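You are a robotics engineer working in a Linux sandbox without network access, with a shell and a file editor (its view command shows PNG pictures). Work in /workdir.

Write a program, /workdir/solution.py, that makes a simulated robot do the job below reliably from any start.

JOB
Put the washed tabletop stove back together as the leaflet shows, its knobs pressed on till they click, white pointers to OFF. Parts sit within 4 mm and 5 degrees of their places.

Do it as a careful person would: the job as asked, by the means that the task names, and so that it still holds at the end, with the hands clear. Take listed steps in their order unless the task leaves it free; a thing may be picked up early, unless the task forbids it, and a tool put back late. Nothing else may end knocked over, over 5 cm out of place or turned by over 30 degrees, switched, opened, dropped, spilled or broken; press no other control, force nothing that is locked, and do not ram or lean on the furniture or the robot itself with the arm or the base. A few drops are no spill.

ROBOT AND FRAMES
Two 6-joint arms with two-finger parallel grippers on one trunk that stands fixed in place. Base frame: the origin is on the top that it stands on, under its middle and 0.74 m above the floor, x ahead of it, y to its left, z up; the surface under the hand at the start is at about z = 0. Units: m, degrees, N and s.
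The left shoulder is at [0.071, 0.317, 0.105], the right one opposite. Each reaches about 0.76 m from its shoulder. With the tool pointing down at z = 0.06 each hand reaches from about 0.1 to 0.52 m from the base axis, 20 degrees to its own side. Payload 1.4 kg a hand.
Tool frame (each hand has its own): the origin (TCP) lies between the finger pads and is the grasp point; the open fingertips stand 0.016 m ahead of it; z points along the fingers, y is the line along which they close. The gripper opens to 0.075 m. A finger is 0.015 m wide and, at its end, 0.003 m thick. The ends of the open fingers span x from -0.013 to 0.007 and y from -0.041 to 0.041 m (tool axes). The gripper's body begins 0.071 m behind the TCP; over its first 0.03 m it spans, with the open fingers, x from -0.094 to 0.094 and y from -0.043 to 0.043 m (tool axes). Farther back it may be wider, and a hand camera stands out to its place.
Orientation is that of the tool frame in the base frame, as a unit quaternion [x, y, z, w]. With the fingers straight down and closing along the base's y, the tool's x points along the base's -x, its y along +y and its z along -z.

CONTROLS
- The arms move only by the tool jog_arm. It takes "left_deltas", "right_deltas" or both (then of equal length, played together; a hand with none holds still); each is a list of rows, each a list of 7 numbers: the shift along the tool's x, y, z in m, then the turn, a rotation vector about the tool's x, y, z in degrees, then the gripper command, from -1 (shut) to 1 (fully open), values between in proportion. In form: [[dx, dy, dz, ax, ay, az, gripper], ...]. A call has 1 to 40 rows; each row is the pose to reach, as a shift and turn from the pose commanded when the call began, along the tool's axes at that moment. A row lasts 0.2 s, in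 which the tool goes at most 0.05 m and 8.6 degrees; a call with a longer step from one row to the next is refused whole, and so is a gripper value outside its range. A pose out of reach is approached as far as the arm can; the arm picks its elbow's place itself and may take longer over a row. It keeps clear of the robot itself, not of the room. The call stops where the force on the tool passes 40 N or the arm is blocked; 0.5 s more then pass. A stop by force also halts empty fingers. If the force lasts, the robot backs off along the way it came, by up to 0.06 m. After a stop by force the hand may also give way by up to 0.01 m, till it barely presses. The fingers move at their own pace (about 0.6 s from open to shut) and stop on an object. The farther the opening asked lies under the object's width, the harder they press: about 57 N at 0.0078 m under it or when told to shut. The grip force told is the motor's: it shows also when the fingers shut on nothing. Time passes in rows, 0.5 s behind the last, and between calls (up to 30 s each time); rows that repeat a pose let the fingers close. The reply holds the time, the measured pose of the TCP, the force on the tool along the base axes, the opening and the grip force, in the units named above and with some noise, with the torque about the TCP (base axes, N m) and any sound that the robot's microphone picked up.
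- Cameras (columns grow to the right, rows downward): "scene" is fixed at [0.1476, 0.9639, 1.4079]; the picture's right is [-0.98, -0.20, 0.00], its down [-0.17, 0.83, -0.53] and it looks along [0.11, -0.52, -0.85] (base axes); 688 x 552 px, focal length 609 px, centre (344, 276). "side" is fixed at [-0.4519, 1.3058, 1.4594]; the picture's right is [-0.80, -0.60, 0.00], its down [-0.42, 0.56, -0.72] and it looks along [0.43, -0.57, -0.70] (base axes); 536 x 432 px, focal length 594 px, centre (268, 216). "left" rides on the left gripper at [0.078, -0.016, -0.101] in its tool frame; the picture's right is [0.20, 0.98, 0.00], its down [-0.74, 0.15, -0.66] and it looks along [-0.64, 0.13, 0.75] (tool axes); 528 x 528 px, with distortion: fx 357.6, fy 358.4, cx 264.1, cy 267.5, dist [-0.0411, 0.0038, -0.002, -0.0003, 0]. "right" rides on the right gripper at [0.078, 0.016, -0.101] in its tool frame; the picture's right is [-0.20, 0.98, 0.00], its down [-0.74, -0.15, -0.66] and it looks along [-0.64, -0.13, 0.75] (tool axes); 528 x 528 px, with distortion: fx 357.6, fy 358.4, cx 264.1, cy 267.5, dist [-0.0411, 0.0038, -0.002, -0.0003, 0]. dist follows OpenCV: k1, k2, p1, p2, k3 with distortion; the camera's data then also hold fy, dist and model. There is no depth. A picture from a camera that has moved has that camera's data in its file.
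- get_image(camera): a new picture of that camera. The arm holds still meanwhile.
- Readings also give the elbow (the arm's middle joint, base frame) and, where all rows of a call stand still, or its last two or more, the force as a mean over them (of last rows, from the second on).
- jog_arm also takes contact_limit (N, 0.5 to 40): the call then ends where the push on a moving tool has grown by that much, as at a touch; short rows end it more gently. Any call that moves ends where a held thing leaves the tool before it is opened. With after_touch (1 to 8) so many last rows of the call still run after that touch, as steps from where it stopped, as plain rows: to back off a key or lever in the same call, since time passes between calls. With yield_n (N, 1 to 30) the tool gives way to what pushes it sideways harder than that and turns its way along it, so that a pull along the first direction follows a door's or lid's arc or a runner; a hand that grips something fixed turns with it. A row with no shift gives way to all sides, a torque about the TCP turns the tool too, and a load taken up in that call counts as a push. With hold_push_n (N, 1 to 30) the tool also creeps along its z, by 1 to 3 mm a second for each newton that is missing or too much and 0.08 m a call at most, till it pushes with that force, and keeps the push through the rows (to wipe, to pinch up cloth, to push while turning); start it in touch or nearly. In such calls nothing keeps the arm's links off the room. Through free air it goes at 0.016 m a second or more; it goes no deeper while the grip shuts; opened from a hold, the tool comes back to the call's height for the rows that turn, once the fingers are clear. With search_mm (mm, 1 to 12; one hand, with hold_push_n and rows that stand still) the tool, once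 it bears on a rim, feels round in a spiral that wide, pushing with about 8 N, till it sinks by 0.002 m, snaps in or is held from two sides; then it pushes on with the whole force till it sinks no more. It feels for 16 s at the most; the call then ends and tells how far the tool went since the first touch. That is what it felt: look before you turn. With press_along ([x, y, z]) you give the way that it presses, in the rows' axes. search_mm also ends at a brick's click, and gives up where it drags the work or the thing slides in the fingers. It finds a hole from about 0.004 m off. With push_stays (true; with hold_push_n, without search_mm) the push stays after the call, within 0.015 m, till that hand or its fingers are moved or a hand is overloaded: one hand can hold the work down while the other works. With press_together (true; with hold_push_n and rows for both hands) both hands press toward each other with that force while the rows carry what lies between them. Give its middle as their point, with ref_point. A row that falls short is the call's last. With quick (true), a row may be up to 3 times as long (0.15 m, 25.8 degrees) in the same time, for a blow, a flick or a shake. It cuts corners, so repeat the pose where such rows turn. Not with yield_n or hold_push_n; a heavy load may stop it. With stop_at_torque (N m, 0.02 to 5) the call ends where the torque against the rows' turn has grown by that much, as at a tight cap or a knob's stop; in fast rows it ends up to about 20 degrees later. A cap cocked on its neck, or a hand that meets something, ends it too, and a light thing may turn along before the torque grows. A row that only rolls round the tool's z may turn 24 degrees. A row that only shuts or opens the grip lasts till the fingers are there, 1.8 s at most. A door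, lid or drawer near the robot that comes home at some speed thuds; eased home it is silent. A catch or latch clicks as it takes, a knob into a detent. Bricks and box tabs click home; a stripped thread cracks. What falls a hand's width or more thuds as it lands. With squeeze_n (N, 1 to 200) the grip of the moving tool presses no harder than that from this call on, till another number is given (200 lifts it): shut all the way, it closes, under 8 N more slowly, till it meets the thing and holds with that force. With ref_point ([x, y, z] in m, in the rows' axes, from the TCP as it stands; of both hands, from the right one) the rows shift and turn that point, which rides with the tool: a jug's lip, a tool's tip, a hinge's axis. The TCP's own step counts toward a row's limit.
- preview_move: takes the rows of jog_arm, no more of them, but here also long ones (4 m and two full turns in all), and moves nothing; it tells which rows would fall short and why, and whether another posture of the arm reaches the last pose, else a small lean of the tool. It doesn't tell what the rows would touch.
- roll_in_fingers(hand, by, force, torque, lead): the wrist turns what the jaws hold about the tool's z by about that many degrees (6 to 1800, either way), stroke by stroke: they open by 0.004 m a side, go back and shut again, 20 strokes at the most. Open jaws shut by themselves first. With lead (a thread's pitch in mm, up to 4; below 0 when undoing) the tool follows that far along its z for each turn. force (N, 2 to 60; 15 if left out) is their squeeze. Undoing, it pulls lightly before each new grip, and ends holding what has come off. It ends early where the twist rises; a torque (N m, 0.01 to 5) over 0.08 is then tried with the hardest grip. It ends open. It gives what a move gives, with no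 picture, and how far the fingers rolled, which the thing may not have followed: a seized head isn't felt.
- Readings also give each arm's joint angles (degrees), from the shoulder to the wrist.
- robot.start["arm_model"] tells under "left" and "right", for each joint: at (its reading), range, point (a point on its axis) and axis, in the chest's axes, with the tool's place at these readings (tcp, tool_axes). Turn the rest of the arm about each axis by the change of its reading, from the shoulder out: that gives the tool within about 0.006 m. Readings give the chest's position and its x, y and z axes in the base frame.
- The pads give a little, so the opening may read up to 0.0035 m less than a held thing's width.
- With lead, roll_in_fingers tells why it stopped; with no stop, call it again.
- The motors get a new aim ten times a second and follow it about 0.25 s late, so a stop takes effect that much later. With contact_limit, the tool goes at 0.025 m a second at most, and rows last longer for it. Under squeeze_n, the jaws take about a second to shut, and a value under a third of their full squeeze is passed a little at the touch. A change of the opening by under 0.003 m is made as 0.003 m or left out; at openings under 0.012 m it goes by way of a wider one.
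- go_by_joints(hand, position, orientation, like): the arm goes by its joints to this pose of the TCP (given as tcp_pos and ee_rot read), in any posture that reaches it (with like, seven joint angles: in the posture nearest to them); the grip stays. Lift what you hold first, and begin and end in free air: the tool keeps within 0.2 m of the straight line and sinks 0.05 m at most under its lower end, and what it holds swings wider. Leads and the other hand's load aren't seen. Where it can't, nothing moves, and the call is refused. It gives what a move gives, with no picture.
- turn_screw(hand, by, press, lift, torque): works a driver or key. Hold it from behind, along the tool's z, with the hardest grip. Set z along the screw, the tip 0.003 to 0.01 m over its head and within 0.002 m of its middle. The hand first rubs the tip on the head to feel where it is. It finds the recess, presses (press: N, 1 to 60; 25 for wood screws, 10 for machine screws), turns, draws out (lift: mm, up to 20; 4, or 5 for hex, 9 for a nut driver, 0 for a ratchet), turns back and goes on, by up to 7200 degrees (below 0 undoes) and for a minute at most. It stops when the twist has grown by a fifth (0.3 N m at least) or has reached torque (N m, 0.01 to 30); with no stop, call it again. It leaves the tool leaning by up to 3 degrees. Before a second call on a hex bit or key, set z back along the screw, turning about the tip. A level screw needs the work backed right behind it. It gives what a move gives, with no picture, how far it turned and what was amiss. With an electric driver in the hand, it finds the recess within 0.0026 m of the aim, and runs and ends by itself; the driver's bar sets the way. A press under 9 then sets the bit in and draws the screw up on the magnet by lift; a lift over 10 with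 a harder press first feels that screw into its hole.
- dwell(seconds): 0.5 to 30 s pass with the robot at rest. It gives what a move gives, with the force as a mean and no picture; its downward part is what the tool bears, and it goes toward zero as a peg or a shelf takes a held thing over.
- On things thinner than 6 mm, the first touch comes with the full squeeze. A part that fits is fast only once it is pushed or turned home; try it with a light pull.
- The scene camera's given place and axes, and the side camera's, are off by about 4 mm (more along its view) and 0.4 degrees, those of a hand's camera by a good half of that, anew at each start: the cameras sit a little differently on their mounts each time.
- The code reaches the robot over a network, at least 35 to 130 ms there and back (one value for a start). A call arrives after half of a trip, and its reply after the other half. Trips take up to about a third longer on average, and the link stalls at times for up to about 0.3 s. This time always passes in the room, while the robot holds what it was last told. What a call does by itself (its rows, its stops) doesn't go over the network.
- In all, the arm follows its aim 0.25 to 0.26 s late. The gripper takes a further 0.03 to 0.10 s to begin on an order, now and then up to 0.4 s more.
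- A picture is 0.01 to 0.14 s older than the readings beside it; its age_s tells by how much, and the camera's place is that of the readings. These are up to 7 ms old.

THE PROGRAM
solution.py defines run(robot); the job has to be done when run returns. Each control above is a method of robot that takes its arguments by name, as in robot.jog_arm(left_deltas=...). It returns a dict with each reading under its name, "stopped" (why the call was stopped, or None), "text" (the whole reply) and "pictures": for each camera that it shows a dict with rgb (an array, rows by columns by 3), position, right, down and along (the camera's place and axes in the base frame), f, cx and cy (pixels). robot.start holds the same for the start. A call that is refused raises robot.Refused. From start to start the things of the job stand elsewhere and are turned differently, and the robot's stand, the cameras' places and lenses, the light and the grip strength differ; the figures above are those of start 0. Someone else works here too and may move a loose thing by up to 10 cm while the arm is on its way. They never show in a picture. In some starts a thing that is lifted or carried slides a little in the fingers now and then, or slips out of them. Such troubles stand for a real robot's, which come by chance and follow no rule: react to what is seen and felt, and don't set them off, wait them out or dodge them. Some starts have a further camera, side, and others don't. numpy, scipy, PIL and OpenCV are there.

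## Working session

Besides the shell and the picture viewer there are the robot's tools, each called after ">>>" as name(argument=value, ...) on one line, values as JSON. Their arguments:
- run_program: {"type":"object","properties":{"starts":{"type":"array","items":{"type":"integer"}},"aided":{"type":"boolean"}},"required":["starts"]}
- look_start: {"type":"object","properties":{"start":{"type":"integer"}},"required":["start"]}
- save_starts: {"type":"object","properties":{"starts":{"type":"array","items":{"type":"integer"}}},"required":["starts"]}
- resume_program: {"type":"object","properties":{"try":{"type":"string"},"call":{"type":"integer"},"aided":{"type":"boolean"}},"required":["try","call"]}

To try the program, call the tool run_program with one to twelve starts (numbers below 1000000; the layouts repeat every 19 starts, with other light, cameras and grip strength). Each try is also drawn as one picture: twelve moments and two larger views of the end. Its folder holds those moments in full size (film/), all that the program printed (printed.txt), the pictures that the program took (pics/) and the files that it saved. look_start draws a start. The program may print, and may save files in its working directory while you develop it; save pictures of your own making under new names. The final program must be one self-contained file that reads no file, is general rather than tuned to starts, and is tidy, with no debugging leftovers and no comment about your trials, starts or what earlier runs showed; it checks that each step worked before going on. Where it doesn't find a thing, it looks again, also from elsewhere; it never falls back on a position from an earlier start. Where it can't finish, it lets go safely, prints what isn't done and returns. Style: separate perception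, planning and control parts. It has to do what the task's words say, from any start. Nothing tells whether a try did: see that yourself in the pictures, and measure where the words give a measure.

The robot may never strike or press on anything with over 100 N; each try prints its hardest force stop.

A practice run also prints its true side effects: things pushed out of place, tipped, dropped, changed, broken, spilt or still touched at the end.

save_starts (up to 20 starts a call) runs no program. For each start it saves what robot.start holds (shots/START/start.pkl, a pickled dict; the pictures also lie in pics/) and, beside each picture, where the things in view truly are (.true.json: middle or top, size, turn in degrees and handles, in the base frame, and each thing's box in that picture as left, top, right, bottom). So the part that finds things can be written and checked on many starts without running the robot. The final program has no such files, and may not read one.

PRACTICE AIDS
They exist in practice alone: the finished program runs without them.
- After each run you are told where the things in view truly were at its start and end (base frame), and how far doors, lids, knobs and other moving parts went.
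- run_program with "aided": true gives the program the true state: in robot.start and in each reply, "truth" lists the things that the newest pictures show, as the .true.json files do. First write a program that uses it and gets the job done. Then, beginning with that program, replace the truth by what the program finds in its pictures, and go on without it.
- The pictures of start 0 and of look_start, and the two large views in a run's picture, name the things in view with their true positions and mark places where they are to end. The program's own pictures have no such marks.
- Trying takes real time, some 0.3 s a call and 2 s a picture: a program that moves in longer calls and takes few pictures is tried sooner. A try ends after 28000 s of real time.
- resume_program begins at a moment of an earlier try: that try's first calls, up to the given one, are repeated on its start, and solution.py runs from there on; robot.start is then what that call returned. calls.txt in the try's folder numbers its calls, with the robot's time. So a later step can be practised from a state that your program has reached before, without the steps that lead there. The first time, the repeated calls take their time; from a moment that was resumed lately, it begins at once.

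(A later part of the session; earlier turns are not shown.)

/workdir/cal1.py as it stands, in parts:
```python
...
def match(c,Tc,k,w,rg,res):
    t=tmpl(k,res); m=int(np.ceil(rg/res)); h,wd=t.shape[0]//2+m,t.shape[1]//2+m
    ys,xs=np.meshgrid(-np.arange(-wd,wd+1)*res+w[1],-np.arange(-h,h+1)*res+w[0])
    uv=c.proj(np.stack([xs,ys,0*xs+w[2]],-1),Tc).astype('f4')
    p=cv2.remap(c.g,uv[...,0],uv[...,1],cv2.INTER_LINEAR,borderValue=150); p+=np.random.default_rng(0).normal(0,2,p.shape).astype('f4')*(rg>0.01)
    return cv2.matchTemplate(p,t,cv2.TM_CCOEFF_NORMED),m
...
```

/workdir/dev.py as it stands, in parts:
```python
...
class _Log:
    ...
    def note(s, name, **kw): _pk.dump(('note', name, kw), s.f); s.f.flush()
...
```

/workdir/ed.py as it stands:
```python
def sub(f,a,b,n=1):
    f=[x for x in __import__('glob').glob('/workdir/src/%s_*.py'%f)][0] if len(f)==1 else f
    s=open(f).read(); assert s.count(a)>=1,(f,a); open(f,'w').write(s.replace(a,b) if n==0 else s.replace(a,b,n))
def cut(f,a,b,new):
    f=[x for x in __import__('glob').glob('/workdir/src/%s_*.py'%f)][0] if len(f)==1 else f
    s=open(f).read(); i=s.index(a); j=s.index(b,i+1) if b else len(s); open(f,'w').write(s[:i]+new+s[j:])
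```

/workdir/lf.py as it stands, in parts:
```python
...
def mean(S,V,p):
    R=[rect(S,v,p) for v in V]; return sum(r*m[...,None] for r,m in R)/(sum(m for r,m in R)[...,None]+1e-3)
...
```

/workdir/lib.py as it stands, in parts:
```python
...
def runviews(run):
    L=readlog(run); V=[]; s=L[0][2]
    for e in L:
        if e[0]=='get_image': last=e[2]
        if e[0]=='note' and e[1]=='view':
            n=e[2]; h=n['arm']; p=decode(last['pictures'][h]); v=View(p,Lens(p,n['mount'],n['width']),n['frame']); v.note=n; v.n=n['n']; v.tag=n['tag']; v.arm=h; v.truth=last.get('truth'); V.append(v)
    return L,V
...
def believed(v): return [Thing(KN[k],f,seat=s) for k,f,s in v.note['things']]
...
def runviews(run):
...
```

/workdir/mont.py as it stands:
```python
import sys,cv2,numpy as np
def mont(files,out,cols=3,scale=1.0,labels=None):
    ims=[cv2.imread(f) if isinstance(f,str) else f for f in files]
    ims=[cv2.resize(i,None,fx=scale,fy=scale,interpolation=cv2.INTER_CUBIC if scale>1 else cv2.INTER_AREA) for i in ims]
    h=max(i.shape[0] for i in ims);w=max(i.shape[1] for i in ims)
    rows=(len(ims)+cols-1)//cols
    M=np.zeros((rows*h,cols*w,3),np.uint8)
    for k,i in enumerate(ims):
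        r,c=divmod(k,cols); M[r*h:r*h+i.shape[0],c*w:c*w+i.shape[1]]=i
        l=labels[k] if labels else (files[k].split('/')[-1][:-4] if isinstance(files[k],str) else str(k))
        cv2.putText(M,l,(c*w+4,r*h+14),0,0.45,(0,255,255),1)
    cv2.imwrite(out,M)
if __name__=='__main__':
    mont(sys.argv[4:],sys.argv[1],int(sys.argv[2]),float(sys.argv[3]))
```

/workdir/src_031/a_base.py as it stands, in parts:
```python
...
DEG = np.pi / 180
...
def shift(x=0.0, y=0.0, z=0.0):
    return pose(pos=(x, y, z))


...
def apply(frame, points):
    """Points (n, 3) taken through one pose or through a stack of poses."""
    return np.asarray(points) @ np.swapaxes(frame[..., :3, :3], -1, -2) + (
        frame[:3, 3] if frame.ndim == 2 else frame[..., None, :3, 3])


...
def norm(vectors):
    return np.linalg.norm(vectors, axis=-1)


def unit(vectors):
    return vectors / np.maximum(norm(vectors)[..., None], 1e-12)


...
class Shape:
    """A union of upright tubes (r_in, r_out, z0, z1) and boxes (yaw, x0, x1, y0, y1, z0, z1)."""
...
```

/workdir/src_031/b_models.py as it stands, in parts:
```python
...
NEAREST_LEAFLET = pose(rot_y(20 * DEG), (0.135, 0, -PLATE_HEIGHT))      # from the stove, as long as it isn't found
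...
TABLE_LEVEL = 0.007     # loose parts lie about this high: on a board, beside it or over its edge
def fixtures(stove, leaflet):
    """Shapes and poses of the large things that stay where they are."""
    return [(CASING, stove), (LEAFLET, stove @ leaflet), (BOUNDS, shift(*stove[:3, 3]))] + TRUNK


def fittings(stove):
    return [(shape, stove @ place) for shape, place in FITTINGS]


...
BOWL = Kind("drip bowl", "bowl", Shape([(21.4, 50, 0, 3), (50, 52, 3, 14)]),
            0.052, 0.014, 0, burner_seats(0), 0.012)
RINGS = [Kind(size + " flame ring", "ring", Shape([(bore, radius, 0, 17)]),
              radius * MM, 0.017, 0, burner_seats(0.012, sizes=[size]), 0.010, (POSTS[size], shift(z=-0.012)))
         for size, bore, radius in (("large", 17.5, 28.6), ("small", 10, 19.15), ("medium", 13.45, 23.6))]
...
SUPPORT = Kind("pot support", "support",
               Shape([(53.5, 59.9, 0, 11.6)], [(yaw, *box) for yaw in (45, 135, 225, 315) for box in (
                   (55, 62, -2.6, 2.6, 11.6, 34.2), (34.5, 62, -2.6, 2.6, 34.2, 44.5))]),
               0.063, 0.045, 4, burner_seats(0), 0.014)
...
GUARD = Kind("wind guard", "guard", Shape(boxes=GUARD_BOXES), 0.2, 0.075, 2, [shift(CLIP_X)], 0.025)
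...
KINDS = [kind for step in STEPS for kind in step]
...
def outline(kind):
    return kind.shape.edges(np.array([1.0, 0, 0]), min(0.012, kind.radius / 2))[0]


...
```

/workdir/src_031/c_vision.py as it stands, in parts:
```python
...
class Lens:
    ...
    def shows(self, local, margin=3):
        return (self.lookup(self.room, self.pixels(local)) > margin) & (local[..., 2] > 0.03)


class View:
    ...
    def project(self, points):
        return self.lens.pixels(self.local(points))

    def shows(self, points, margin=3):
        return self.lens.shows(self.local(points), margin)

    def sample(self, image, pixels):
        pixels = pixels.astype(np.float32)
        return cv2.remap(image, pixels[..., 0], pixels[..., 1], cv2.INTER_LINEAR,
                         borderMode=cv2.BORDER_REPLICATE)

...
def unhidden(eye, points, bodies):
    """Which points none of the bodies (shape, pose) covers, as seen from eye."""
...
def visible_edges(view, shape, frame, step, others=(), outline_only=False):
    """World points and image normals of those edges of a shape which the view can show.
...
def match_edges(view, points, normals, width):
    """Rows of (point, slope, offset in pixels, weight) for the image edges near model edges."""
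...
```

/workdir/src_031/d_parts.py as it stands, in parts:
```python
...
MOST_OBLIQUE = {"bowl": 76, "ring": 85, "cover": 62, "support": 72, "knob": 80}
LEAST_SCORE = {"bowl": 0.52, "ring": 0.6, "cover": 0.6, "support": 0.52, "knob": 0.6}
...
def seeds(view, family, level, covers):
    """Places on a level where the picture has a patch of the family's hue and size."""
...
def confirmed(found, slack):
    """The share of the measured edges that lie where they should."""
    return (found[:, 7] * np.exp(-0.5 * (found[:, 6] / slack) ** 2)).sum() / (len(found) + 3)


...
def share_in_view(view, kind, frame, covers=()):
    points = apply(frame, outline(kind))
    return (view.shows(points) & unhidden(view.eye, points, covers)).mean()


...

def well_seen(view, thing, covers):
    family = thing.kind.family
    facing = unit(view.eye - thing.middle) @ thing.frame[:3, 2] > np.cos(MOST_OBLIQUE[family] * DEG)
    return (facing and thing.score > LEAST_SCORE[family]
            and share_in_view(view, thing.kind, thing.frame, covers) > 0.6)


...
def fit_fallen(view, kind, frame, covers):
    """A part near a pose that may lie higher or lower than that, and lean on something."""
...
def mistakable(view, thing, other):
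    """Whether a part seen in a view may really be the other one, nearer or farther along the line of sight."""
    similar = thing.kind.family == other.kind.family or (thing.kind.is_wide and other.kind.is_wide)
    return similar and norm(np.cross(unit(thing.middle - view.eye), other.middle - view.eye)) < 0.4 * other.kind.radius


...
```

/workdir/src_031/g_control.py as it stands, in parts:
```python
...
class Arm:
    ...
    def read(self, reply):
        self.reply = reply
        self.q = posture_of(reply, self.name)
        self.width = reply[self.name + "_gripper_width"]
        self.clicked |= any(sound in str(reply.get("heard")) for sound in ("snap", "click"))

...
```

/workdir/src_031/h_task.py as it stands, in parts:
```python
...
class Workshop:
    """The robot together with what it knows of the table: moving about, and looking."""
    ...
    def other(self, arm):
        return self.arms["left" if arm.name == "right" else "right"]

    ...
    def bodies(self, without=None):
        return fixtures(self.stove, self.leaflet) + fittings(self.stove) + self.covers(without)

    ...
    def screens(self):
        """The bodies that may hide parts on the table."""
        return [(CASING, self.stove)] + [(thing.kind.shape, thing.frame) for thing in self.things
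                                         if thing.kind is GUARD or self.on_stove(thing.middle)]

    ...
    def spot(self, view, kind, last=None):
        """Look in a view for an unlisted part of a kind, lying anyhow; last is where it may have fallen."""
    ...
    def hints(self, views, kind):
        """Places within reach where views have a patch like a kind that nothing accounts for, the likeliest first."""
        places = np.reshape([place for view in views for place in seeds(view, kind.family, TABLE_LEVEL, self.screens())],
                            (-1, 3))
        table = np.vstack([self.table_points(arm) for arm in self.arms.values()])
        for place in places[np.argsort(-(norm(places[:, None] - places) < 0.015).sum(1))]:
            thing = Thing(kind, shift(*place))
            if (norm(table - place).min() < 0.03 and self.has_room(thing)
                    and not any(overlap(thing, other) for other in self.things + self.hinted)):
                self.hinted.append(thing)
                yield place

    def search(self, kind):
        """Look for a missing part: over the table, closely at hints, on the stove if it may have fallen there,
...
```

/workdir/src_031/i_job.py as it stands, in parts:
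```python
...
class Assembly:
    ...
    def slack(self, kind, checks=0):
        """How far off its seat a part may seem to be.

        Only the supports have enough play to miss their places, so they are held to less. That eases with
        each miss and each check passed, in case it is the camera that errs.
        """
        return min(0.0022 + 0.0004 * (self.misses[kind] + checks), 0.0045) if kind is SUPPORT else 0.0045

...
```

```bash
cd /workdir; sed -n 160,263p src/b_models.py; cat src/g_control.py
```

```text
    "LO": ((0.0, -0.0311), [[(-7.3, -4.85), (-7.3, 4), (-1.45, 4)], oval(3.7, 3.7, 4.1)]),
    "OFF": ((0.0279, 0.0002), [oval(-7.3, 3.3, 3.6), [(-0.97, 4.35), (-0.97, -3.5), (4.2, -3.5)],
                               [(-0.97, 0.2), (3.9, 0.2)], [(6.4, 0.2), (11.35, 0.2)],
                               [(6.4, 4.35), (6.4, -3.5), (11.65, -3.5)]]),
}
LETTERING = [(word, np.array([STEM_X + x, k * BURNER_PITCH + y, 0.0]))
             for k in (-1, 0, 1) for word, ((x, y), _) in WORDS.items()]

# The leaflet leans back on a stand behind the stove. Its frame is at the middle of its lower edge, z up its face.
LEAFLET = Shape(boxes=[(0, -2, 170, -212, 212, -20, 304)])
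LEAFLET_FACE = Shape(boxes=[(0, 0, 1, -210, 210, 0, 302)])
LEAFLET_LEAN = pose(rot_y(30 * DEG))
NEAREST_LEAFLET = pose(rot_y(20 * DEG), (0.135, 0, -PLATE_HEIGHT))      # from the stove, as long as it isn't found
# The camera pole stands between the arms' feet.
TRUNK = [(Shape([(0, 55, 0, 900)]), np.eye(4))] + [
    (Shape([(0, 40, -105, 0)], [(0, -37, 37, -100, 100, -105, -88)]), shift(*arm_base(side))) for side in (1, -1)]
FOOT = Shape(boxes=[(0, -15, 15, -85, 85, -105, -58)])     # the core of an arm's foot, from the arm's base
# The arms keep to the table round the stove: beyond it are walls and the window sill.
BOUNDS = Shape(boxes=[(0, -900, 900, -1000, -745, -100, 900), (0, -900, 900, 850, 1000, -100, 900),
                      (0, 425, 900, -900, 900, -100, 900), (0, 375, 900, -900, 900, 160, 900)])
BOARD_HEIGHT = 0.01
TABLE_LEVEL = 0.007     # loose parts lie about this high: on a board, beside it or over its edge


def fixtures(stove, leaflet):
    """Shapes and poses of the large things that stay where they are."""
    return [(CASING, stove), (LEAFLET, stove @ leaflet), (BOUNDS, shift(*stove[:3, 3]))] + TRUNK


def fittings(stove):
    return [(shape, stove @ place) for shape, place in FITTINGS]


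@dataclasses.dataclass(eq=False)
class Kind:
    """A sort of part. Its frame has the origin in the middle of its underside, z up."""
    name: str
    family: str
    shape: Shape
    radius: float
    height: float
    turns: int      # it looks the same so many times in a full turn; 0 for round parts
    seats: list     # its places in the stove's frame
    lead: float     # how far above its seat it first meets what guides it
    guide: tuple = None     # the shape that it goes onto, and that shape's pose from the seat

    @property
    def is_wide(self):
        """Whether it goes round a burner, and is too large for the free parts of the plate."""
        return self.family in ("bowl", "support")

    @property
    def face(self):
        """Points that show its hue: on the top of its first tube, or within a ring, whose top mirrors the room."""
        r_in, r_out, bottom, top = self.shape.tubes[0]
        radius = (r_in + r_out) / 2 if r_in else 0.75 * r_out
        return rot_z(np.arange(16) * np.pi / 8) @ [radius, 0, (bottom + top) / 2 if self.family == "ring" else top]


def burner_seats(z, x=BURNER_X, sizes=BURNERS):
    return [shift(x, BURNERS[size] * BURNER_PITCH, z) for size in sizes]


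BOWL = Kind("drip bowl", "bowl", Shape([(21.4, 50, 0, 3), (50, 52, 3, 14)]),
            0.052, 0.014, 0, burner_seats(0), 0.012)
RINGS = [Kind(size + " flame ring", "ring", Shape([(bore, radius, 0, 17)]),
              radius * MM, 0.017, 0, burner_seats(0.012, sizes=[size]), 0.010, (POSTS[size], shift(z=-0.012)))
         for size, bore, radius in (("large", 17.5, 28.6), ("small", 10, 19.15), ("medium", 13.45, 23.6))]
COVERS = [Kind(size + " flame cover", "cover", Shape([(0, radius, 6, 13.1), (0, spigot, 0, 6)]),
               radius * MM, 0.014, 0, burner_seats(0.023, sizes=[size]), 0.006, (ring.shape, shift(z=-0.011)))
          for ring, size, spigot, radius in zip(RINGS, BURNERS, (16, 8.3, 12), (30, 20.5, 25))]
SUPPORT = Kind("pot support", "support",
               Shape([(53.5, 59.9, 0, 11.6)], [(yaw, *box) for yaw in (45, 135, 225, 315) for box in (
                   (55, 62, -2.6, 2.6, 11.6, 34.2), (34.5, 62, -2.6, 2.6, 34.2, 44.5))]),
               0.063, 0.045, 4, burner_seats(0), 0.014)
GUARD_BOXES = [(0, -1, 1, -200, 200, 0, 67), (0, -4, 4, -200, 200, 67, 75)]
GUARD = Kind("wind guard", "guard", Shape(boxes=GUARD_BOXES), 0.2, 0.075, 2, [shift(CLIP_X)], 0.025)
TRIM = Shape(boxes=GUARD_BOXES[1:])
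POINTER = (0, 1.9, 13.8, -1.7, 1.7, 25, 25.5)
KNOB = Kind("knob", "knob", Shape([(0, 16.1, 0, 8.9)], [(0, -14.6, 14.6, -5.4, 5.4, 8.9, 25), POINTER]),
            0.016, 0.026, 1, burner_seats(0.003, STEM_X), 0.0095, (STEM, shift(z=-0.003)))
HOME = 0.003    # a part that stops higher than this over its seat has caught on something
STEPS = [[BOWL], RINGS, COVERS, [SUPPORT], [GUARD], [KNOB]]
KINDS = [kind for step in STEPS for kind in step]


@functools.lru_cache(None)
def outline(kind):
    return kind.shape.edges(np.array([1.0, 0, 0]), min(0.012, kind.radius / 2))[0]


@dataclasses.dataclass(eq=False)
class Thing:
    """A part that has been seen."""
    kind: Kind
    frame: np.ndarray
    score: float = 0.0
    range: float = 0.0      # from how far it was seen
    seat: int = None        # which of its kind's seats it has been put on
    doubtful: bool = False  # it may no longer be where it was seen

    @property
    def middle(self):
        return apply(self.frame, UP * self.kind.height / 2)


# ======================================================================
# Control
# ======================================================================
class Setback(Exception):
    """A step didn't work; the caller may look again and repeat it."""


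@contextlib.contextmanager
def going_on():
    """Tell of a setback, and go on behind the block."""
    try:
        yield
    except Setback as setback:
        print("Setback:", setback)


def read_pose(reply, name):
    return pose(Rotation.from_quat(reply[name + "_ee_rot"]).as_matrix(), reply[name + "_tcp_pos"])


def posture_of(reply, name):
    side = SIDE[name]
    j = np.array(reply[name + "_joint angles"]) * DEG
    rough = np.array([-side * j[0], j[1], j[3], j[4], -side * (j[5] - np.pi / 2), -side * j[6]])
    fine = inverse(side, read_pose(reply, name))
    return fine if abs(fine - rough).max() < 0.4 * DEG else rough


class Arm:
    """One arm's readings and commands, in the joint angles that its motors read."""
    LAG = np.array([0.25, 0.55, 0.5, 0.55, 0.4, 0.35]) * DEG     # how far friction keeps a joint behind
    RUN_IN = 1.2 * DEG                                            # how far it must go to lag that steadily

    def __init__(self, robot, name):
        self.robot, self.name, self.side = robot, name, SIDE[name]
        self.clicked = False
        self.read(robot.start)
        self.aim = forward(self.side, self.q)
        self.aim_known = False
        self.opening = FULL_OPENING
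        self.bias = np.zeros(6)
        self.command = self.q
        self.burden = None      # the guard's centre in the tool frame, while the arm bears it

    def read(self, reply):
        self.reply = reply
        self.q = posture_of(reply, self.name)
        self.width = reply[self.name + "_gripper_width"]
        self.clicked |= any(sound in str(reply.get("heard")) for sound in ("snap", "click"))

    def play(self, poses, openings=None, **options):
        """Send poses as rows of one call; returns why it was cut short, or None."""
        openings = np.full(len(poses), self.opening) if openings is None else openings
        steps = to_vector(inv(self.aim) @ np.asarray(poses)) * ([1] * 3 + [1 / DEG] * 3)
        rows = np.c_[steps, 2 * openings / FULL_OPENING - 1]
        try:
            self.read(self.robot.jog_arm(**{self.name + "_deltas": rows.tolist()}, **options))
        except self.robot.Refused as refusal:
            raise Setback("a move was refused: %s" % refusal) from refusal
        self.aim = poses[-1]
        trouble = self.reply["stopped"] or ("out of reach" if "out of reach" in self.reply["text"] else None)
        if trouble or "hold_push_n" in options:
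            self.aim, self.aim_known = forward(self.side, self.q), False
        return trouble

    def run(self, postures, **options):
        """Go through postures, a row each, with rows added where a step would be too long."""
        poses, self.command = [self.aim], postures[-1]
        if self.burden is not None:
            postures = postures - sag(self.side, postures, self.burden)
        for target in forward(self.side, np.clip(postures, JOINT_LOW, JOINT_HIGH)):
            origin, step = poses[-1], to_vector(inv(poses[-1]) @ target)
            count = int(max(norm(step[:3]) / 0.046, norm(step[3:]) / (8 * DEG))) + 1
            poses += [origin @ from_vector(step * (k + 1) / count) for k in range(count)]
        for k in range(1, len(poses), 40):
            stopped = self.play(poses[k:k + 40], **options)
            if stopped:
                return stopped
        return None

    def travel(self, path, speed=1.0):
        """Follow a path of postures, starting and ending gently."""
        places = forward(self.side, path)
        steps = to_vector(inv(places[:-1]) @ places[1:])
        length = np.r_[0, np.cumsum(np.maximum.reduce([
            norm(steps[:, :3]) / 0.04, norm(steps[:, 3:]) / (7 * DEG),
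            abs(np.diff(path, axis=0)).max(1) / (8 * DEG)]) + 1e-6)]
        count = int(length[-1] / speed) + 4
        pace = np.minimum(np.minimum(np.arange(1, count + 1), np.arange(count, 0, -1)), 4)
        marks = np.cumsum(pace) / pace.sum() * length[-1]
        rows = np.stack([np.interp(marks, length, column) for column in path.T], 1)
        self.must(self.run(np.vstack([rows, rows[-1:]])))

    def rehearse(self, path, gate, tolerance):
        """Rows that follow a path exactly from its row number gate on, in spite of friction and sag.

        The arm runs up to the gate until it arrives within the tolerance, and ends at the first row.
        """
        way = np.where(path[-1] >= path[gate], 1, -1)
        fade = np.clip(1 - np.arange(len(path)) / (gate - 1), 0, 1)[:, None]
        lacking = np.maximum(self.RUN_IN - (path[gate - 1] - path[0]) * way, 0)
        rows = path + way * (self.LAG - lacking * fade)
        rows = np.vstack([rows[0] - 2 * way * self.LAG, rows])
        self.bias = np.zeros(6)
        for attempt in range(4):
            self.must(self.run(np.vstack([rows[:1], rows[:gate + 2], rows[gate + 1]]) + self.bias))
            miss = to_vector(inv(forward(self.side, path[gate])) @ forward(self.side, self.q))
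            back = rows[gate::-2] + self.bias
            self.bias += (path[gate] - self.q) * (1 if attempt == 0 else 0.7)
            self.must(self.run(np.vstack([back, rows[0] + self.bias])))
            if norm(miss[:3]) + 0.03 * norm(miss[3:]) < tolerance:
                break
        return rows + self.bias

    def follow(self, path):
        """Go along a short path as far as the arm reaches, each joint led by its lag."""
        lead = np.sign(np.gradient(path, axis=0)) * self.LAG
        trouble = self.run((path + lead + self.bias)[np.r_[:len(path), -1]])
        self.must(trouble != "out of reach" and trouble)

    def stroke(self, before, q, lead):
        """Go straight from one posture to the next, aiming ahead of it by a lead and by each joint's lag."""
        self.must(self.run(np.linspace(self.command, q + np.sign(q - before) * self.LAG + lead, 5)[1:]))

    def creep(self, path, free):
        """Go through postures one by one. The first free ones touch nothing, and teach how far the joints trail."""
        lead = self.command - self.q
        for k, (before, q) in enumerate(zip([self.q, *path], path)):
            self.stroke(before, q, lead)
            lead += 0.7 * (q - self.q) * (k < free)

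    def press(self, down, force):
        """Push straight along a direction in the tool frame, then ease off."""
        self.play([self.aim] * 12, hold_push_n=force, press_along=list(down))
        print("   press", self.reply["stopped"], self.reply.get("heard"))
        self.rezero()

    def feel_round(self, down, reach):
        """Push gently along a direction in the tool frame, circling until the load sinks in; then ease off."""
        self.play([self.aim] * 6, hold_push_n=6, search_mm=reach / MM, press_along=list(down))
        print("   feel", self.reply["stopped"], self.reply.get("heard"))
        self.rezero()

    def must(self, trouble):
        if trouble:
            raise Setback("the %s arm was held up: %s" % (self.name, trouble))

    def grip(self, opening):
        self.opening = float(np.clip(opening, 0, FULL_OPENING))
        if self.play([self.aim] * 4):
            self.play([self.aim] * 4)

    def shut(self, width):
        """Grip something of a width, in small steps so that the first finger there doesn't flick it away."""
        openings = np.repeat(np.arange(self.opening, max(width - 0.007, 0.012), -0.004), 2)
        self.play([self.aim] * len(openings), openings)
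        self.grip(0)

    def open_wide(self):
        if self.opening < FULL_OPENING:
            self.grip(FULL_OPENING)

    def holds(self, width, slack=0.004):
        """Whether the shut fingers have something of about this width between them."""
        return self.opening == 0 and self.width > 0.0008 and abs(self.width - width) < slack

    def rezero(self):
        """Command the pose that the arm has. That ends a push, and makes the command known again after a stop."""
        here = forward(self.side, self.q)
        try:
            self.read(self.robot.go_by_joints(
                hand=self.name, position=here[:3, 3].tolist(),
                orientation=Rotation.from_matrix(here[:3, :3]).as_quat().tolist(),
                like=list(self.reply[self.name + "_joint angles"])))
        except self.robot.Refused:
            return
        self.aim, self.aim_known = here, True
```

```bash
cd /workdir; cat > t.py <<'E'
import glob,re,numpy as np
np.set_printoptions(precision=1,suppress=True,linewidth=150)
rows=[]
for f in sorted(glob.glob('runs/0[23]*/dev.txt')):
    if f[5:8]<'026': continue
    L=open(f).read().split('\n'); cur=None
    for l in L:
        m=re.match(r'\s*\d+\s+> (.*?) (\d) (\w+) (\w+) cost (\S+) lean (\d+)',l)
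        if m: cur=dict(kind=m[1],seat=int(m[2]),arm=m[3],final=m[4]=='final',lean=int(m[6]),run=f[5:-8]); continue
        if not cur or cur['kind']!='pot support' or not cur['final']: continue
        v=re.search(r'\[(.*?)\]',l)
        if ' down ' in l: cur['down']=np.array(v[1].split(),float)
        if ' rests ' in l and 'down' in cur: cur['rests']=np.array(v[1].split(),float); rows.append(cur); cur=None
D=np.array([r['down'] for r in rows]); R=np.array([r['rests'] for r in rows]); S=np.array([r['seat'] for r in rows]); print(len(rows))
for s in range(3):
    print(s,(S==s).sum(),'down',D[S==s].mean(0),D[S==s].std(0),'rests',R[S==s].mean(0),R[S==s].std(0))
print(np.corrcoef(D[:,0],R[:,0])[0,1],np.corrcoef(D[:,1],R[:,1])[0,1],(R-D).std(0))
n=np.linalg.norm(R[:,:2],axis=1); print(np.percentile(n,[50,75,90,95,100]),np.percentile(np.linalg.norm(D[:,:2],axis=1),[50,75,90,95,100]))
for i in np.argsort(-n)[:25]: r=rows[i]; print(r['run'],r['seat'],r['arm'],r['lean'],r['down'],r['rests'])
E
python3 t.py
```

```text
Traceback (most recent call last):
  File "/workdir/t.py", line 12, in <module>
    if ' down ' in l: cur['down']=np.array(v[1].split(),float)
                                           ~^^^
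TypeError: 'NoneType' object is not subscriptable
```

```bash
cd /workdir; sed -i "s/if ' down ' in l:/if v and '  down ' in l:/; s/if ' rests ' in l and/if v and '  rests ' in l and/" t.py; python3 t.py
```

```text
141
0 45 down [ 0.1  0.1  1.1  0.  -0.1  0. ] [0.9 1.  0.9 0.3 0.4 0.2] rests [-0.4  0.2 -0.3  0.2  0.4 -0. ] [1.  1.  0.6 0.6 0.5 0.3]
1 49 down [ 0.2 -0.1  1.1  0.1 -0.1  0. ] [1.  0.9 0.9 0.2 0.3 0.2] rests [-0.5  0.2 -0.1 -0.2  0.6  0. ] [1.  0.9 0.5 0.7 0.4 0.2]
2 47 down [ 0.2 -0.2  1.4  0.1 -0.2 -0. ] [0.9 0.8 1.  0.4 0.4 0.2] rests [-0.7  0.2 -0.5 -0.3  0.7  0. ] [1.1 0.9 0.5 0.5 0.4 0.2]
0.620783796468033 0.6153966294509784 [0.9 0.8 1.  0.8 0.6 0.2]
[1.2 1.7 2.3 2.7 3.5] [0.7 1.2 1.9 3.1 4.7]
026_start305 2 left 24 [-1.  -1.5  1.  -0.2 -0.  -0. ] [-2.6 -2.3 -0.3 -0.5  0.6 -0.1]
030_start504 0 left 30 [-2.2  0.4  3.2 -0.2 -2.2 -0.4] [-3.3 -0.9 -0.4  0.6  0.4 -0.8]
031_start515 1 left 8 [-1.8 -0.2  0.7 -0.1  0.2 -0.2] [-3.3  0.1 -0.6 -0.4  0.8 -0.1]
026_start318 2 left 24 [ 1.3  3.6  3.9  2.  -2.6 -0.7] [-0.6  3.  -0.9 -0.9  1.1 -0.5]
031_start517 1 left 8 [-1.2  0.8  1.2  0.2 -0.  -0. ] [-2.5  1.3 -0.3 -0.3  0.8 -0. ]
031_start514 2 left 24 [-1.3 -0.7  2.4  0.4 -0.5  0.3] [-2.8  0.1 -0.6 -0.2  0.7  0.2]
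030_start503 0 left 16 [ 1.2  1.5  1.2 -0.4  0.1  0.6] [ 1.   2.6 -1.1  0.7 -0.4  0.7]
031_start513 2 left 16 [-1.3 -0.8  1.1  0.   0.1 -0.1] [-2.7 -0.3  0.1 -0.4  1.  -0.1]
026_start319 1 left 8 [ 3.4  3.1  5.   1.1 -1.  -0.4] [ 0.7  2.6  1.3 -1.1  1.1 -0. ]
030_start507 0 left 24 [ 2.8  3.8  5.7  1.3 -1.1 -0.3] [ 2.2  1.4 -1.  -0.7  0.7 -0.6]
031_start515 1 left 36 [ 2.1 -1.3  0.3 -0.2 -0.2  0.1] [-2.4 -0.6  0.5  0.1 -0.1  0.1]
031_start519 2 left 16 [-0.3 -0.4  1.3 -0.  -0.1  0.1] [-2.2  1.   0.2 -0.8  1.1  0.2]
031_start515 2 left 24 [-0.1 -0.4  1.4  0.2  0.   0.1] [-2.4 -0.2 -1.4 -0.5  0.6  0.3]
026_start305 1 left 16 [-0.2 -0.2  0.9  0.1  0.1  0.3] [ 0.1  2.3 -0.3  0.7  0.6  0.2]
031_start523 2 left 16 [-0.5 -0.7  0.3  0.   0.1  0. ] [-2.2  0.5 -0.  -1.1  0.8  0. ]
026_start310 0 left 16 [ 1.7 -1.3  2.1 -0.  -0.6 -0.3] [ 1.  -2.   0.3 -0.   0.  -0.1]
030_start501 0 left 30 [ 0.2 -0.7  0.6  0.1  0.1  0. ] [ 0.9 -2.  -0.6 -0.9  1.  -0.2]
029_start396 0 left 24 [-1.4  0.2  0.3  0.1  0.1  0. ] [-1.6  1.5 -0.6  0.8  0.7 -0. ]
030_start508 2 left 24 [-0.5 -1.   1.7  0.2 -0.1  0.2] [-1.4 -1.6 -1.4 -0.7  0.9 -0.1]
031_start516 2 right 16 [ 1.6  1.1  0.3  0.1 -0.4 -0.1] [ 1.8  1.1 -1.2 -0.4  0.5  0.1]
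030_start505 0 left 16 [ 0.2 -1.5  0.6 -0.2  0.1 -0.1] [-1.3 -1.6 -0.9 -0.2  0.1 -0. ]
029_start392 0 left 16 [-0.5 -1.5  0.7  0.2 -0.1  0.1] [-1.5 -1.4 -0.  -0.4  0.9  0.2]
029_start412 1 left 8 [-1.2  0.3  0.5 -0.1 -0.9 -0.3] [-2.  -0.4 -0.8  0.1  0.2 -0.8]
030_start500 2 left 16 [ 0.3 -1.1  1.3  0.1 -0.3 -0.1] [-2.   0.4 -0.3 -0.5  0.8  0.2]
029_start389 2 left 16 [ 0.3  0.1  1.2 -0.1 -0.2  0.1] [ 1.3  1.5 -1.1  0.8  0.6  0.3]
```

```bash
cd /workdir; ls runs/031_start515; sed -n 128,156p src/b_models.py; cat runs/031_start515/printed.txt | head -20; ls runs/031_start515/film | head -20; ls runs/031_start515/pics | head
```

```text
calls.txt
dev.txt
film
film.png
log.pk
pics
printed.txt
solution.py

def finger_points(opening, sign, across=2):
    """Points on the inner and outer face of one finger."""
    return np.array([[x, sign * (opening / 2 + y), z] for z, back, thickness in FINGER
                     for x in np.linspace(back, FINGER_FRONT, across) for y in (0, thickness)])


# The stove's frame: middle of its top plate, x to the back, z up.
PLATE_HEIGHT, PLATE_DEPTH, PLATE_WIDTH = 0.056, 0.2012, 0.452
BURNER_PITCH, BURNER_X, STEM_X, CLIP_X = 0.1456, 0.018, -0.0783, 0.0936
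BURNERS = {"large": 1, "small": 0, "medium": -1}
POSTS = {size: Shape([(0, 18.5, 0, 12), (bore, bore + 1.75, 12, 22)])
         for size, bore in (("large", 13.95), ("small", 6.35), ("medium", 9.7))}
STEM = Shape([(0, 11, 0, 2.9), (0, 2.9, 2.9, 10.6)])
CLIP = Shape(boxes=[(0, -5.8, -2.1, -14.3, 11.5, 0, 24.8), (0, 2.1, 5.8, -14.3, 11.5, 0, 24.8),
                    (0, -5.8, 5.8, 11.5, 15.4, 0, 24.8)])
CASING = Shape(boxes=[(0, -105, 105, -230, 230, -56, 0)])
FITTINGS = ([(POSTS[size], shift(BURNER_X, k * BURNER_PITCH)) for size, k in BURNERS.items()]
            + [(STEM, shift(STEM_X, k * BURNER_PITCH)) for k in BURNERS.values()]
            + [(CLIP, shift(CLIP_X, 0.19)), (CLIP, pose(rot_z(np.pi), (CLIP_X, -0.19, 0)))])
CLIP_VIEW = np.array([CLIP_X - 0.01, 0.18, 0.05])    # a camera aimed here sees the left clip and the guard's end


def oval(centre, width, height):
    angle = np.linspace(0, 2 * np.pi, 25)
    return np.c_[centre + width * np.cos(angle), height * np.sin(angle)]


# The words round each stem: their place beside it, and their strokes in mm as one reads them.
397 Setback: the pot support doesn't rest as it should
534 Setback: the left arm was held up: stopped in row 11 (left hand): the force on the tool passed its limit at 42 N (the readings are from after the stop); the commanded pose is now the measured one
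612 Setback: no pot support can be found
676 Setback: no pot support can be found
740 Setback: no pot support can be found
796 Traceback (most recent call last):
  File "solution.py", line 1869, in run
    stopped = self.play(poses[k:k + 40], **options)
  File "solution.py", line 1850, in play
    self.read(self.robot.jog_arm(**{self.name + "_deltas": rows.tolist()}, **options))
              ~~~~~~~~~~~~~~~~~~^^^^^^^^^^^^^^^^^^^^^^^^^^^^^^^^^^^^^^^^^^^^^^^^^^^^^
  File "solution.py", line 2852, in call
    if _tm.process_time() > 1100: raise RuntimeError('dev cpu cap')
                                  ^^^^^^^^^^^^^^^^^^^^^^^^^^^^^^^^^
RuntimeError: dev cpu cap

796 cpu 1100 clock 2872.9
00_0s.png
01_57s.png
02_115s.png
03_255s.png
04_405s.png
05_631s.png
06_875s.png
07_1098s.png
08_1368s.png
09_1885s.png
10_2337s.png
11_2873s.png
000_left.json
000_left.png
000_right.json
000_right.png
000_scene.json
000_scene.png
000_side.json
000_side.png
008_left.json
008_left.png
```

```bash
cd /workdir; export OMP_NUM_THREADS=1; cat > t.py <<'E'
from lib import *
import random
random.seed(1)
PR=Shape(boxes=[(yaw,*box) for yaw in (45,135,225,315) for box in ((55,62,-2.6,2.6,11.6,34.2),(34.5,62,-2.6,2.6,34.2,44.5))])
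res=[]
for run in ['031_start%d'%k for k in (512,513,514,516,518,519,520,521,522,523)]:
  L,V=runviews(run); C={0:[],1:[]}
  for v in V:
    if v.tag not in('look_at','transfer'): continue
    th=believed(v); st=v.note['stove']
    for b in th:
        if b.kind is BOWL and b.seat is not None and norm(b.middle-v.eye)<0.33 and share_in_view(v,SUPPORT,b.frame)>0.65:
            sup=[t for t in th if t.kind is SUPPORT and norm(t.middle-b.middle)<0.03]
            C[int(bool(sup))].append((v,th,b,sup))
  for has in (0,1):
    for v,th,b,sup in random.sample(C[has],min(6,len(C[has]))):
        st=v.note['stove']; others=[t for t in th if t not in sup]
        covers=fixtures(st,NEAREST_LEAFLET)+fittings(st)+[(o.kind.shape,o.frame) for o in others]
        f=fit_fallen(v,SUPPORT,shift(0.003,-0.002,0.004)@b.frame,covers)
        p=confirmed(match_edges(v,*visible_edges(v,PR,f.frame,0.002,covers+[(SUPPORT.shape,f.frame)]),1.1),1.1)
        res.append((has,f.score,p,well_seen(v,f,covers),run,v.n))
for has in (0,1):
    print(has,np.sort([r[1] for r in res if r[0]==has])); print('  prongs',np.sort([r[2] for r in res if r[0]==has]), sum(r[3] for r in res if r[0]==has))
print([r for r in res if r[0]==0 and r[3]])
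E
time python3 t.py; grep -n -A22 "^def visible_edges" src/c_vision.py
```

```text
0 [0.18 0.18 0.19 0.19 0.21 0.21 0.22 0.22 0.22 0.23 0.24 0.24 0.24 0.25 0.25 0.25 0.25 0.25 0.25 0.26 0.26 0.27 0.27 0.27 0.28 0.28 0.29 0.29 0.29 0.29 0.29 0.3  0.3  0.3  0.31
 0.33 0.33 0.33 0.34 0.35 0.35 0.35 0.35 0.35 0.36 0.37 0.37 0.38 0.39 0.39 0.39 0.39 0.39 0.4  0.42 0.42 0.42 0.44 0.46 0.48]
  prongs [0.08 0.11 0.13 0.14 0.15 0.16 0.16 0.16 0.18 0.19 0.2  0.2  0.2  0.2  0.2  0.2  0.21 0.22 0.22 0.23 0.23 0.23 0.23 0.24 0.25 0.25 0.25 0.25 0.26 0.27 0.27 0.27 0.27 0.27 0.28
 0.29 0.29 0.29 0.3  0.3  0.31 0.31 0.31 0.31 0.31 0.32 0.32 0.32 0.32 0.33 0.34 0.35 0.35 0.35 0.36 0.36 0.39 0.4  0.43 0.46] 0
1 [0.61 0.62 0.63 0.63 0.64 0.67 0.68 0.68 0.69 0.69 0.69 0.69 0.69 0.69 0.7  0.7  0.7  0.71 0.71 0.72 0.72 0.72 0.72 0.72 0.72 0.73 0.73 0.73 0.73 0.73 0.73 0.73 0.73 0.73 0.73
 0.73 0.73 0.73 0.73 0.73 0.74 0.74 0.74 0.74 0.75 0.75 0.75 0.75 0.75 0.75 0.75 0.76 0.77 0.77 0.78 0.79 0.79 0.79 0.8  0.84]
  prongs [0.5  0.52 0.52 0.54 0.56 0.56 0.57 0.58 0.59 0.59 0.59 0.59 0.59 0.59 0.59 0.59 0.6  0.6  0.61 0.61 0.61 0.61 0.61 0.61 0.61 0.62 0.62 0.62 0.62 0.63 0.63 0.64 0.64 0.64 0.64
 0.64 0.64 0.64 0.64 0.65 0.65 0.65 0.66 0.66 0.66 0.66 0.66 0.67 0.67 0.67 0.67 0.7  0.7  0.71 0.73 0.74 0.74 0.75 0.77 0.77] 38
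[]
96:def visible_edges(view, shape, frame, step, others=(), outline_only=False):
97-    """World points and image normals of those edges of a shape which the view can show.
98-
99-    With outline_only, just the edges against the background, their normals pointing outwards.
100-    """
101-    eye = apply(inv(frame), view.eye)
102-    points, tangents = shape.edges(eye, step)
103-    keep = view.shows(apply(frame, points))
104-    points, tangents = points[keep], tangents[keep]
105-    rays = points - eye
106-    aside = unit(np.cross(rays, tangents)) * 0.0004
107-    depth = shape.hit(eye, np.vstack([rays, rays + aside, rays - aside])).reshape(3, -1)
108-    slack = 1 - 0.0013 / norm(rays)
109-    keep = (depth[0] > slack) & (np.maximum(depth[1], depth[2]) > slack)
110-    if outline_only:
111-        keep &= np.isinf(depth[1]) != np.isinf(depth[2])
112-        tangents = tangents * np.where(np.isinf(depth[1]), -1, 1)[:, None]
113-    points, tangents = apply(frame, points[keep]), tangents[keep] @ frame[:3, :3].T
114-    keep = unhidden(view.eye, points, others)
115-    return points[keep], view.normals(points[keep], tangents[keep])
116-
117-
118-def profiles(view, points, normals, reach, image=None):
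real	3m2.308s
user	3m0.323s
sys	0m1.879s
```

```bash
cd /workdir; export OMP_NUM_THREADS=1; cat > t.py <<'E'
from lib import *
res=[]
for run in ['031_start%d'%k for k in (512,513,514,515,516,517)]:
  L,V=runviews(run)
  for v in V:
    if v.tag not in('look_at',): continue
    th=believed(v); st=v.note['stove']
    for s in th:
        if s.kind is SUPPORT and s.frame[2,3]>0.05 and norm(s.middle-v.eye)<0.33 and norm(v.project(s.middle)-[264,200])<140:
            covers=fixtures(st,NEAREST_LEAFLET)+fittings(st)+[(o.kind.shape,o.frame) for o in th if o is not s]
            res.append((share_in_view(v,SUPPORT,s.frame),share_in_view(v,SUPPORT,s.frame,covers),np.arccos(unit(v.eye-s.middle)[2])/DEG,norm(s.middle-v.eye)))
R=np.array(res); print(R[np.argsort(R[:,1])])
E
time python3 t.py
```

```text
[[ 0.62  0.48 59.02  0.3 ]
 [ 0.64  0.49 59.03  0.3 ]
 [ 0.75  0.53 59.46  0.3 ]
 [ 0.76  0.54 54.73  0.28]
 [ 0.63  0.54 53.32  0.29]
 [ 0.64  0.55 53.23  0.29]
 [ 0.64  0.55 53.33  0.29]
 [ 0.8   0.58 35.24  0.19]
 [ 0.8   0.58 35.68  0.19]
 [ 0.79  0.59 27.54  0.19]
 [ 0.79  0.6  27.34  0.19]
 [ 0.79  0.6  27.55  0.19]
 [ 0.83  0.61 28.31  0.18]
 [ 0.81  0.61 27.38  0.19]
 [ 0.83  0.62 49.22  0.24]
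 [ 0.82  0.62 28.15  0.18]
 [ 0.83  0.62 27.82  0.19]
 [ 0.78  0.62 50.27  0.24]
 [ 0.82  0.62 28.05  0.19]
 [ 0.85  0.64 36.62  0.18]
 [ 0.85  0.64 28.41  0.19]
 [ 0.8   0.64 49.06  0.23]
 [ 0.85  0.64 28.31  0.19]
 [ 0.86  0.65 28.01  0.21]
 [ 0.89  0.65 35.8   0.21]
 [ 0.88  0.66 28.42  0.21]
 [ 0.82  0.67 48.6   0.23]
 [ 0.79  0.67 53.56  0.33]
 [ 0.88  0.67 28.51  0.21]
 [ 0.82  0.67 47.23  0.22]
 [ 0.83  0.68 48.8   0.23]
 [ 0.84  0.7  47.87  0.23]
 [ 0.93  0.7  52.74  0.25]
 [ 0.9   0.72 28.8   0.21]
 [ 0.89  0.73 48.28  0.23]
 [ 0.9   0.74 47.79  0.23]
 [ 0.95  0.74 35.73  0.24]
 [ 1.    0.74 60.15  0.29]
 [ 1.    0.77 43.88  0.28]
 [ 0.98  0.77 35.91  0.24]
 [ 0.96  0.79 28.49  0.24]
 [ 1.    0.79 43.61  0.28]
 [ 1.    0.79 34.42  0.21]
 [ 1.    0.79 43.53  0.28]
 [ 1.    0.79 34.47  0.21]
 [ 1.    0.79 34.44  0.21]
 [ 1.    0.8  43.62  0.33]
 [ 1.    0.8  33.92  0.24]
 [ 1.    0.8  34.26  0.21]
 [ 1.    0.8  34.37  0.21]
 [ 1.    0.8  33.35  0.24]
 [ 1.    0.8  33.74  0.24]
 [ 1.    0.8  34.05  0.24]
 [ 1.    0.8  33.81  0.24]]
real	0m10.293s
user	0m7.978s
sys	0m2.250s
```

```bash
cd /workdir; export OMP_NUM_THREADS=1; grep -n -A10 "^def unhidden" src/*.py; grep -n "share_in_view" src/*.py; cat > e1.py <<'E'
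from ed import *
sub('d','''    points = apply(frame, outline(kind))
    return (view.shows(points) & unhidden(view.eye, points, covers)).mean()
''','''    """How much of the side that a part turns to the camera is in the picture, and not hidden."""
    points = apply(frame, outline(kind))
    points = points[unhidden(view.eye, points, [(kind.shape, frame)])]
    return (view.shows(points) & unhidden(view.eye, points, covers)).sum() / max(len(points), 1)
''')
sub('d','''    similar = thing.kind.family == other.kind.family or (thing.kind.is_wide and other.kind.is_wide)
''','''    pronged = thing.kind is SUPPORT and thing.score > 0.57      # a bowl's rim alone doesn't fit that well
    similar = thing.kind.family == other.kind.family or (thing.kind.is_wide and other.kind.is_wide and not pronged)
''')
E
python3 e1.py; cat > t.py <<'E'
from lib import *
import random,types
random.seed(2)
def shop_of(v,things):
    w=Workshop.__new__(Workshop); w.calibration=types.SimpleNamespace(stove=v.note['stove']); w.leaflet=NEAREST_LEAFLET; w.things=things; w.handled=set(KINDS); return w
C={}
for run in ['031_start%d'%k for k in (512,513,514,516,518,519,520,521,522,523)]:
  L,V=runviews(run)
  for v in V:
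    if v.tag not in('look_at',): continue
    th=believed(v)
    for s in th:
        if s.kind is GUARD or s.frame[2,3]<0.05: continue
        if s.kind in [BOWL]+RINGS and any(norm(o.middle-s.middle)<0.04 and o.frame[2,3]>s.frame[2,3]+0.004 for o in th): continue
        if norm(s.middle-v.eye)<0.31 and norm(v.project(s.middle)-[264,200])<150: C.setdefault(s.kind.family,[]).append((run,v,th,s))
for fam,c in C.items():
    out=[]
    for run,v,th,s in random.sample(c,min(len(c),8)):
        w=shop_of(v,[t for t in th if t is not s]); n=len(w.things)
        w.spot(v,s.kind,s.frame); f=w.things[n] if len(w.things)>n else None
        out.append((run[-3:],v.n,round(share_in_view(v,s.kind,s.frame,w.bodies()[:0]+fixtures(w.stove,w.leaflet)+fittings(w.stove)+[(o.kind.shape,o.frame) for o in th if o is not s]),2),f and (round(f.score,2),round(norm(f.middle-s.middle)*1e3,1))))
    print(fam,len(c),[tuple(float(x) if isinstance(x,np.floating) else x for x in o[:3])+(o[3] and tuple(map(float,o[3])),) for o in out],flush=True)
E
time python3 t.py
```

```text
src/c_vision.py:84:def unhidden(eye, points, bodies):
src/c_vision.py-85-    """Which points none of the bodies (shape, pose) covers, as seen from eye."""
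src/c_vision.py-86-    clear = np.ones(len(points), bool)
src/c_vision.py-87-    rays = points - eye
src/c_vision.py-88-    for shape, frame in bodies:
src/c_vision.py-89-        near = norm(np.cross(unit(rays), frame[:3, 3] - eye)) < shape.reach
src/c_vision.py-90-        if near.any():
src/c_vision.py-91-            first = shape.hit(apply(inv(frame), eye), rays[near] @ frame[:3, :3])
src/c_vision.py-92-            clear[near] &= first > 1 - 0.0015 / norm(rays[near])
src/c_vision.py-93-    return clear
src/c_vision.py-94-
src/d_parts.py:127:def share_in_view(view, kind, frame, covers=()):
src/d_parts.py:211:            and share_in_view(view, thing.kind, thing.frame, covers) > 0.6)
src/h_task.py:241:        if norm(ray) > 0.33 or -unit(ray)[2] < 0.6 or share_in_view(view, thing.kind, thing.frame, covers) < 0.85:
cover 61 [('523', 735, 0.95, (0.77, 1.2)), ('523', 494, 1.0, (0.74, 1.0)), ('512', 650, 0.7, (0.78, 0.5)), ('513', 440, 1.0, (0.64, 3.2)), ('523', 737, 1.0, (0.73, 0.9)), ('518', 577, 0.96, (0.76, 2.0)), ('522', 650, 0.61, (0.77, 1.0)), ('513', 821, 0.7, (0.79, 0.4))]
support 62 [('522', 633, 0.59, None), ('522', 646, 0.69, (0.77, 0.8)), ('520', 681, 0.63, (0.7, 1.3)), ('522', 650, 0.66, (0.73, 0.8)), ('516', 829, 0.64, (0.69, 2.9)), ('514', 817, 0.51, None), ('520', 666, 0.54, None), ('514', 379, 0.67, (0.74, 1.9))]
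knob 27 [('521', 794, 1.0, (0.85, 0.4)), ('512', 635, 1.0, (0.83, 0.8)), ('521', 781, 1.0, (0.79, 0.3)), ('522', 646, 0.0, None), ('513', 825, 1.0, (0.83, 0.4)), ('519', 744, 1.0, (0.85, 0.7)), ('522', 635, 1.0, (0.8, 0.7)), ('519', 739, 1.0, (0.81, 0.4))]
real	3m5.217s
user	3m3.411s
sys	0m1.712s
```

```bash
cd /workdir; export OMP_NUM_THREADS=1; cat > e1.py <<'E'
from ed import *
sub('d','''def well_seen(view, thing, covers):
    family = thing.kind.family
    facing = unit(view.eye - thing.middle) @ thing.frame[:3, 2] > np.cos(MOST_OBLIQUE[family] * DEG)
    return (facing and thing.score > LEAST_SCORE[family]
            and share_in_view(view, thing.kind, thing.frame, covers) > 0.6)
''','''def is_pronged(thing):
    """Whether a part is a support beyond doubt: a bowl's rim alone doesn't fit that well."""
    return thing.kind is SUPPORT and thing.score > 0.58


def well_seen(view, thing, covers):
    family = thing.kind.family
    facing = unit(view.eye - thing.middle) @ thing.frame[:3, 2] > np.cos(MOST_OBLIQUE[family] * DEG)
    return (facing and thing.score > LEAST_SCORE[family]
            and share_in_view(view, thing.kind, thing.frame, covers) > (0.45 if is_pronged(thing) else 0.6))
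''')
sub('d','''    pronged = thing.kind is SUPPORT and thing.score > 0.57      # a bowl's rim alone doesn't fit that well
    similar = thing.kind.family == other.kind.family or (thing.kind.is_wide and other.kind.is_wide and not pronged)
''','''    similar = (thing.kind.family == other.kind.family
               or (thing.kind.is_wide and other.kind.is_wide and not is_pronged(thing)))
''')
sub('i','min(0.0022 + 0.0004 * (self.misses[kind] + checks), 0.0045)','min(0.0028 + 0.0003 * (self.misses[kind] + checks), 0.0045)')
sub('h','''        places = np.reshape([place for view in views for place in seeds(view, kind.family, TABLE_LEVEL, self.screens())],
                            (-1, 3))
''','''        patches = [seeds(view, kind.family, TABLE_LEVEL, self.screens()) for view in views]
        places = np.vstack([np.zeros((0, 3)), *patches])
''')
E
python3 e1.py; sed -i "s/if v.tag not in('look_at',): continue/if v.tag not in('transfer',): continue/; s/for fam,c in C.items():/for fam,c in [(k,C[k]) for k in ('bowl','ring','support')]:/; s/min(len(c),8)/min(len(c),7)/" t.py; time python3 t.py
```

```text
bowl 39 [('512', 145, 0.82, (0.66, 1.2)), ('513', 136, 0.82, None), ('523', 172, 0.84, (0.73, 2.3)), ('519', 203, 0.81, (0.76, 1.5)), ('514', 151, 0.82, (0.68, 1.3)), ('518', 169, 0.79, (0.73, 2.4)), ('516', 294, 0.6, None)]
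ring 37 [('516', 332, 0.92, (0.84, 1.7)), ('512', 226, 0.88, (0.92, 2.2)), ('516', 240, 1.0, (0.91, 2.4)), ('521', 245, 0.9, (0.91, 1.7)), ('520', 256, 0.91, (0.92, 1.2)), ('520', 197, 0.89, (0.92, 1.5)), ('518', 261, 0.92, (0.9, 2.7))]
support 62 [('523', 673, 0.67, (0.61, 1.7)), ('518', 732, 0.67, (0.72, 1.0)), ('519', 462, 0.77, (0.73, 2.2)), ('516', 542, 0.77, (0.77, 1.3)), ('523', 526, 0.76, (0.73, 0.2)), ('512', 395, 0.75, (0.73, 1.3)), ('522', 630, 0.53, (0.75, 0.8))]
real	2m44.995s
user	2m42.835s
sys	0m2.059s
```

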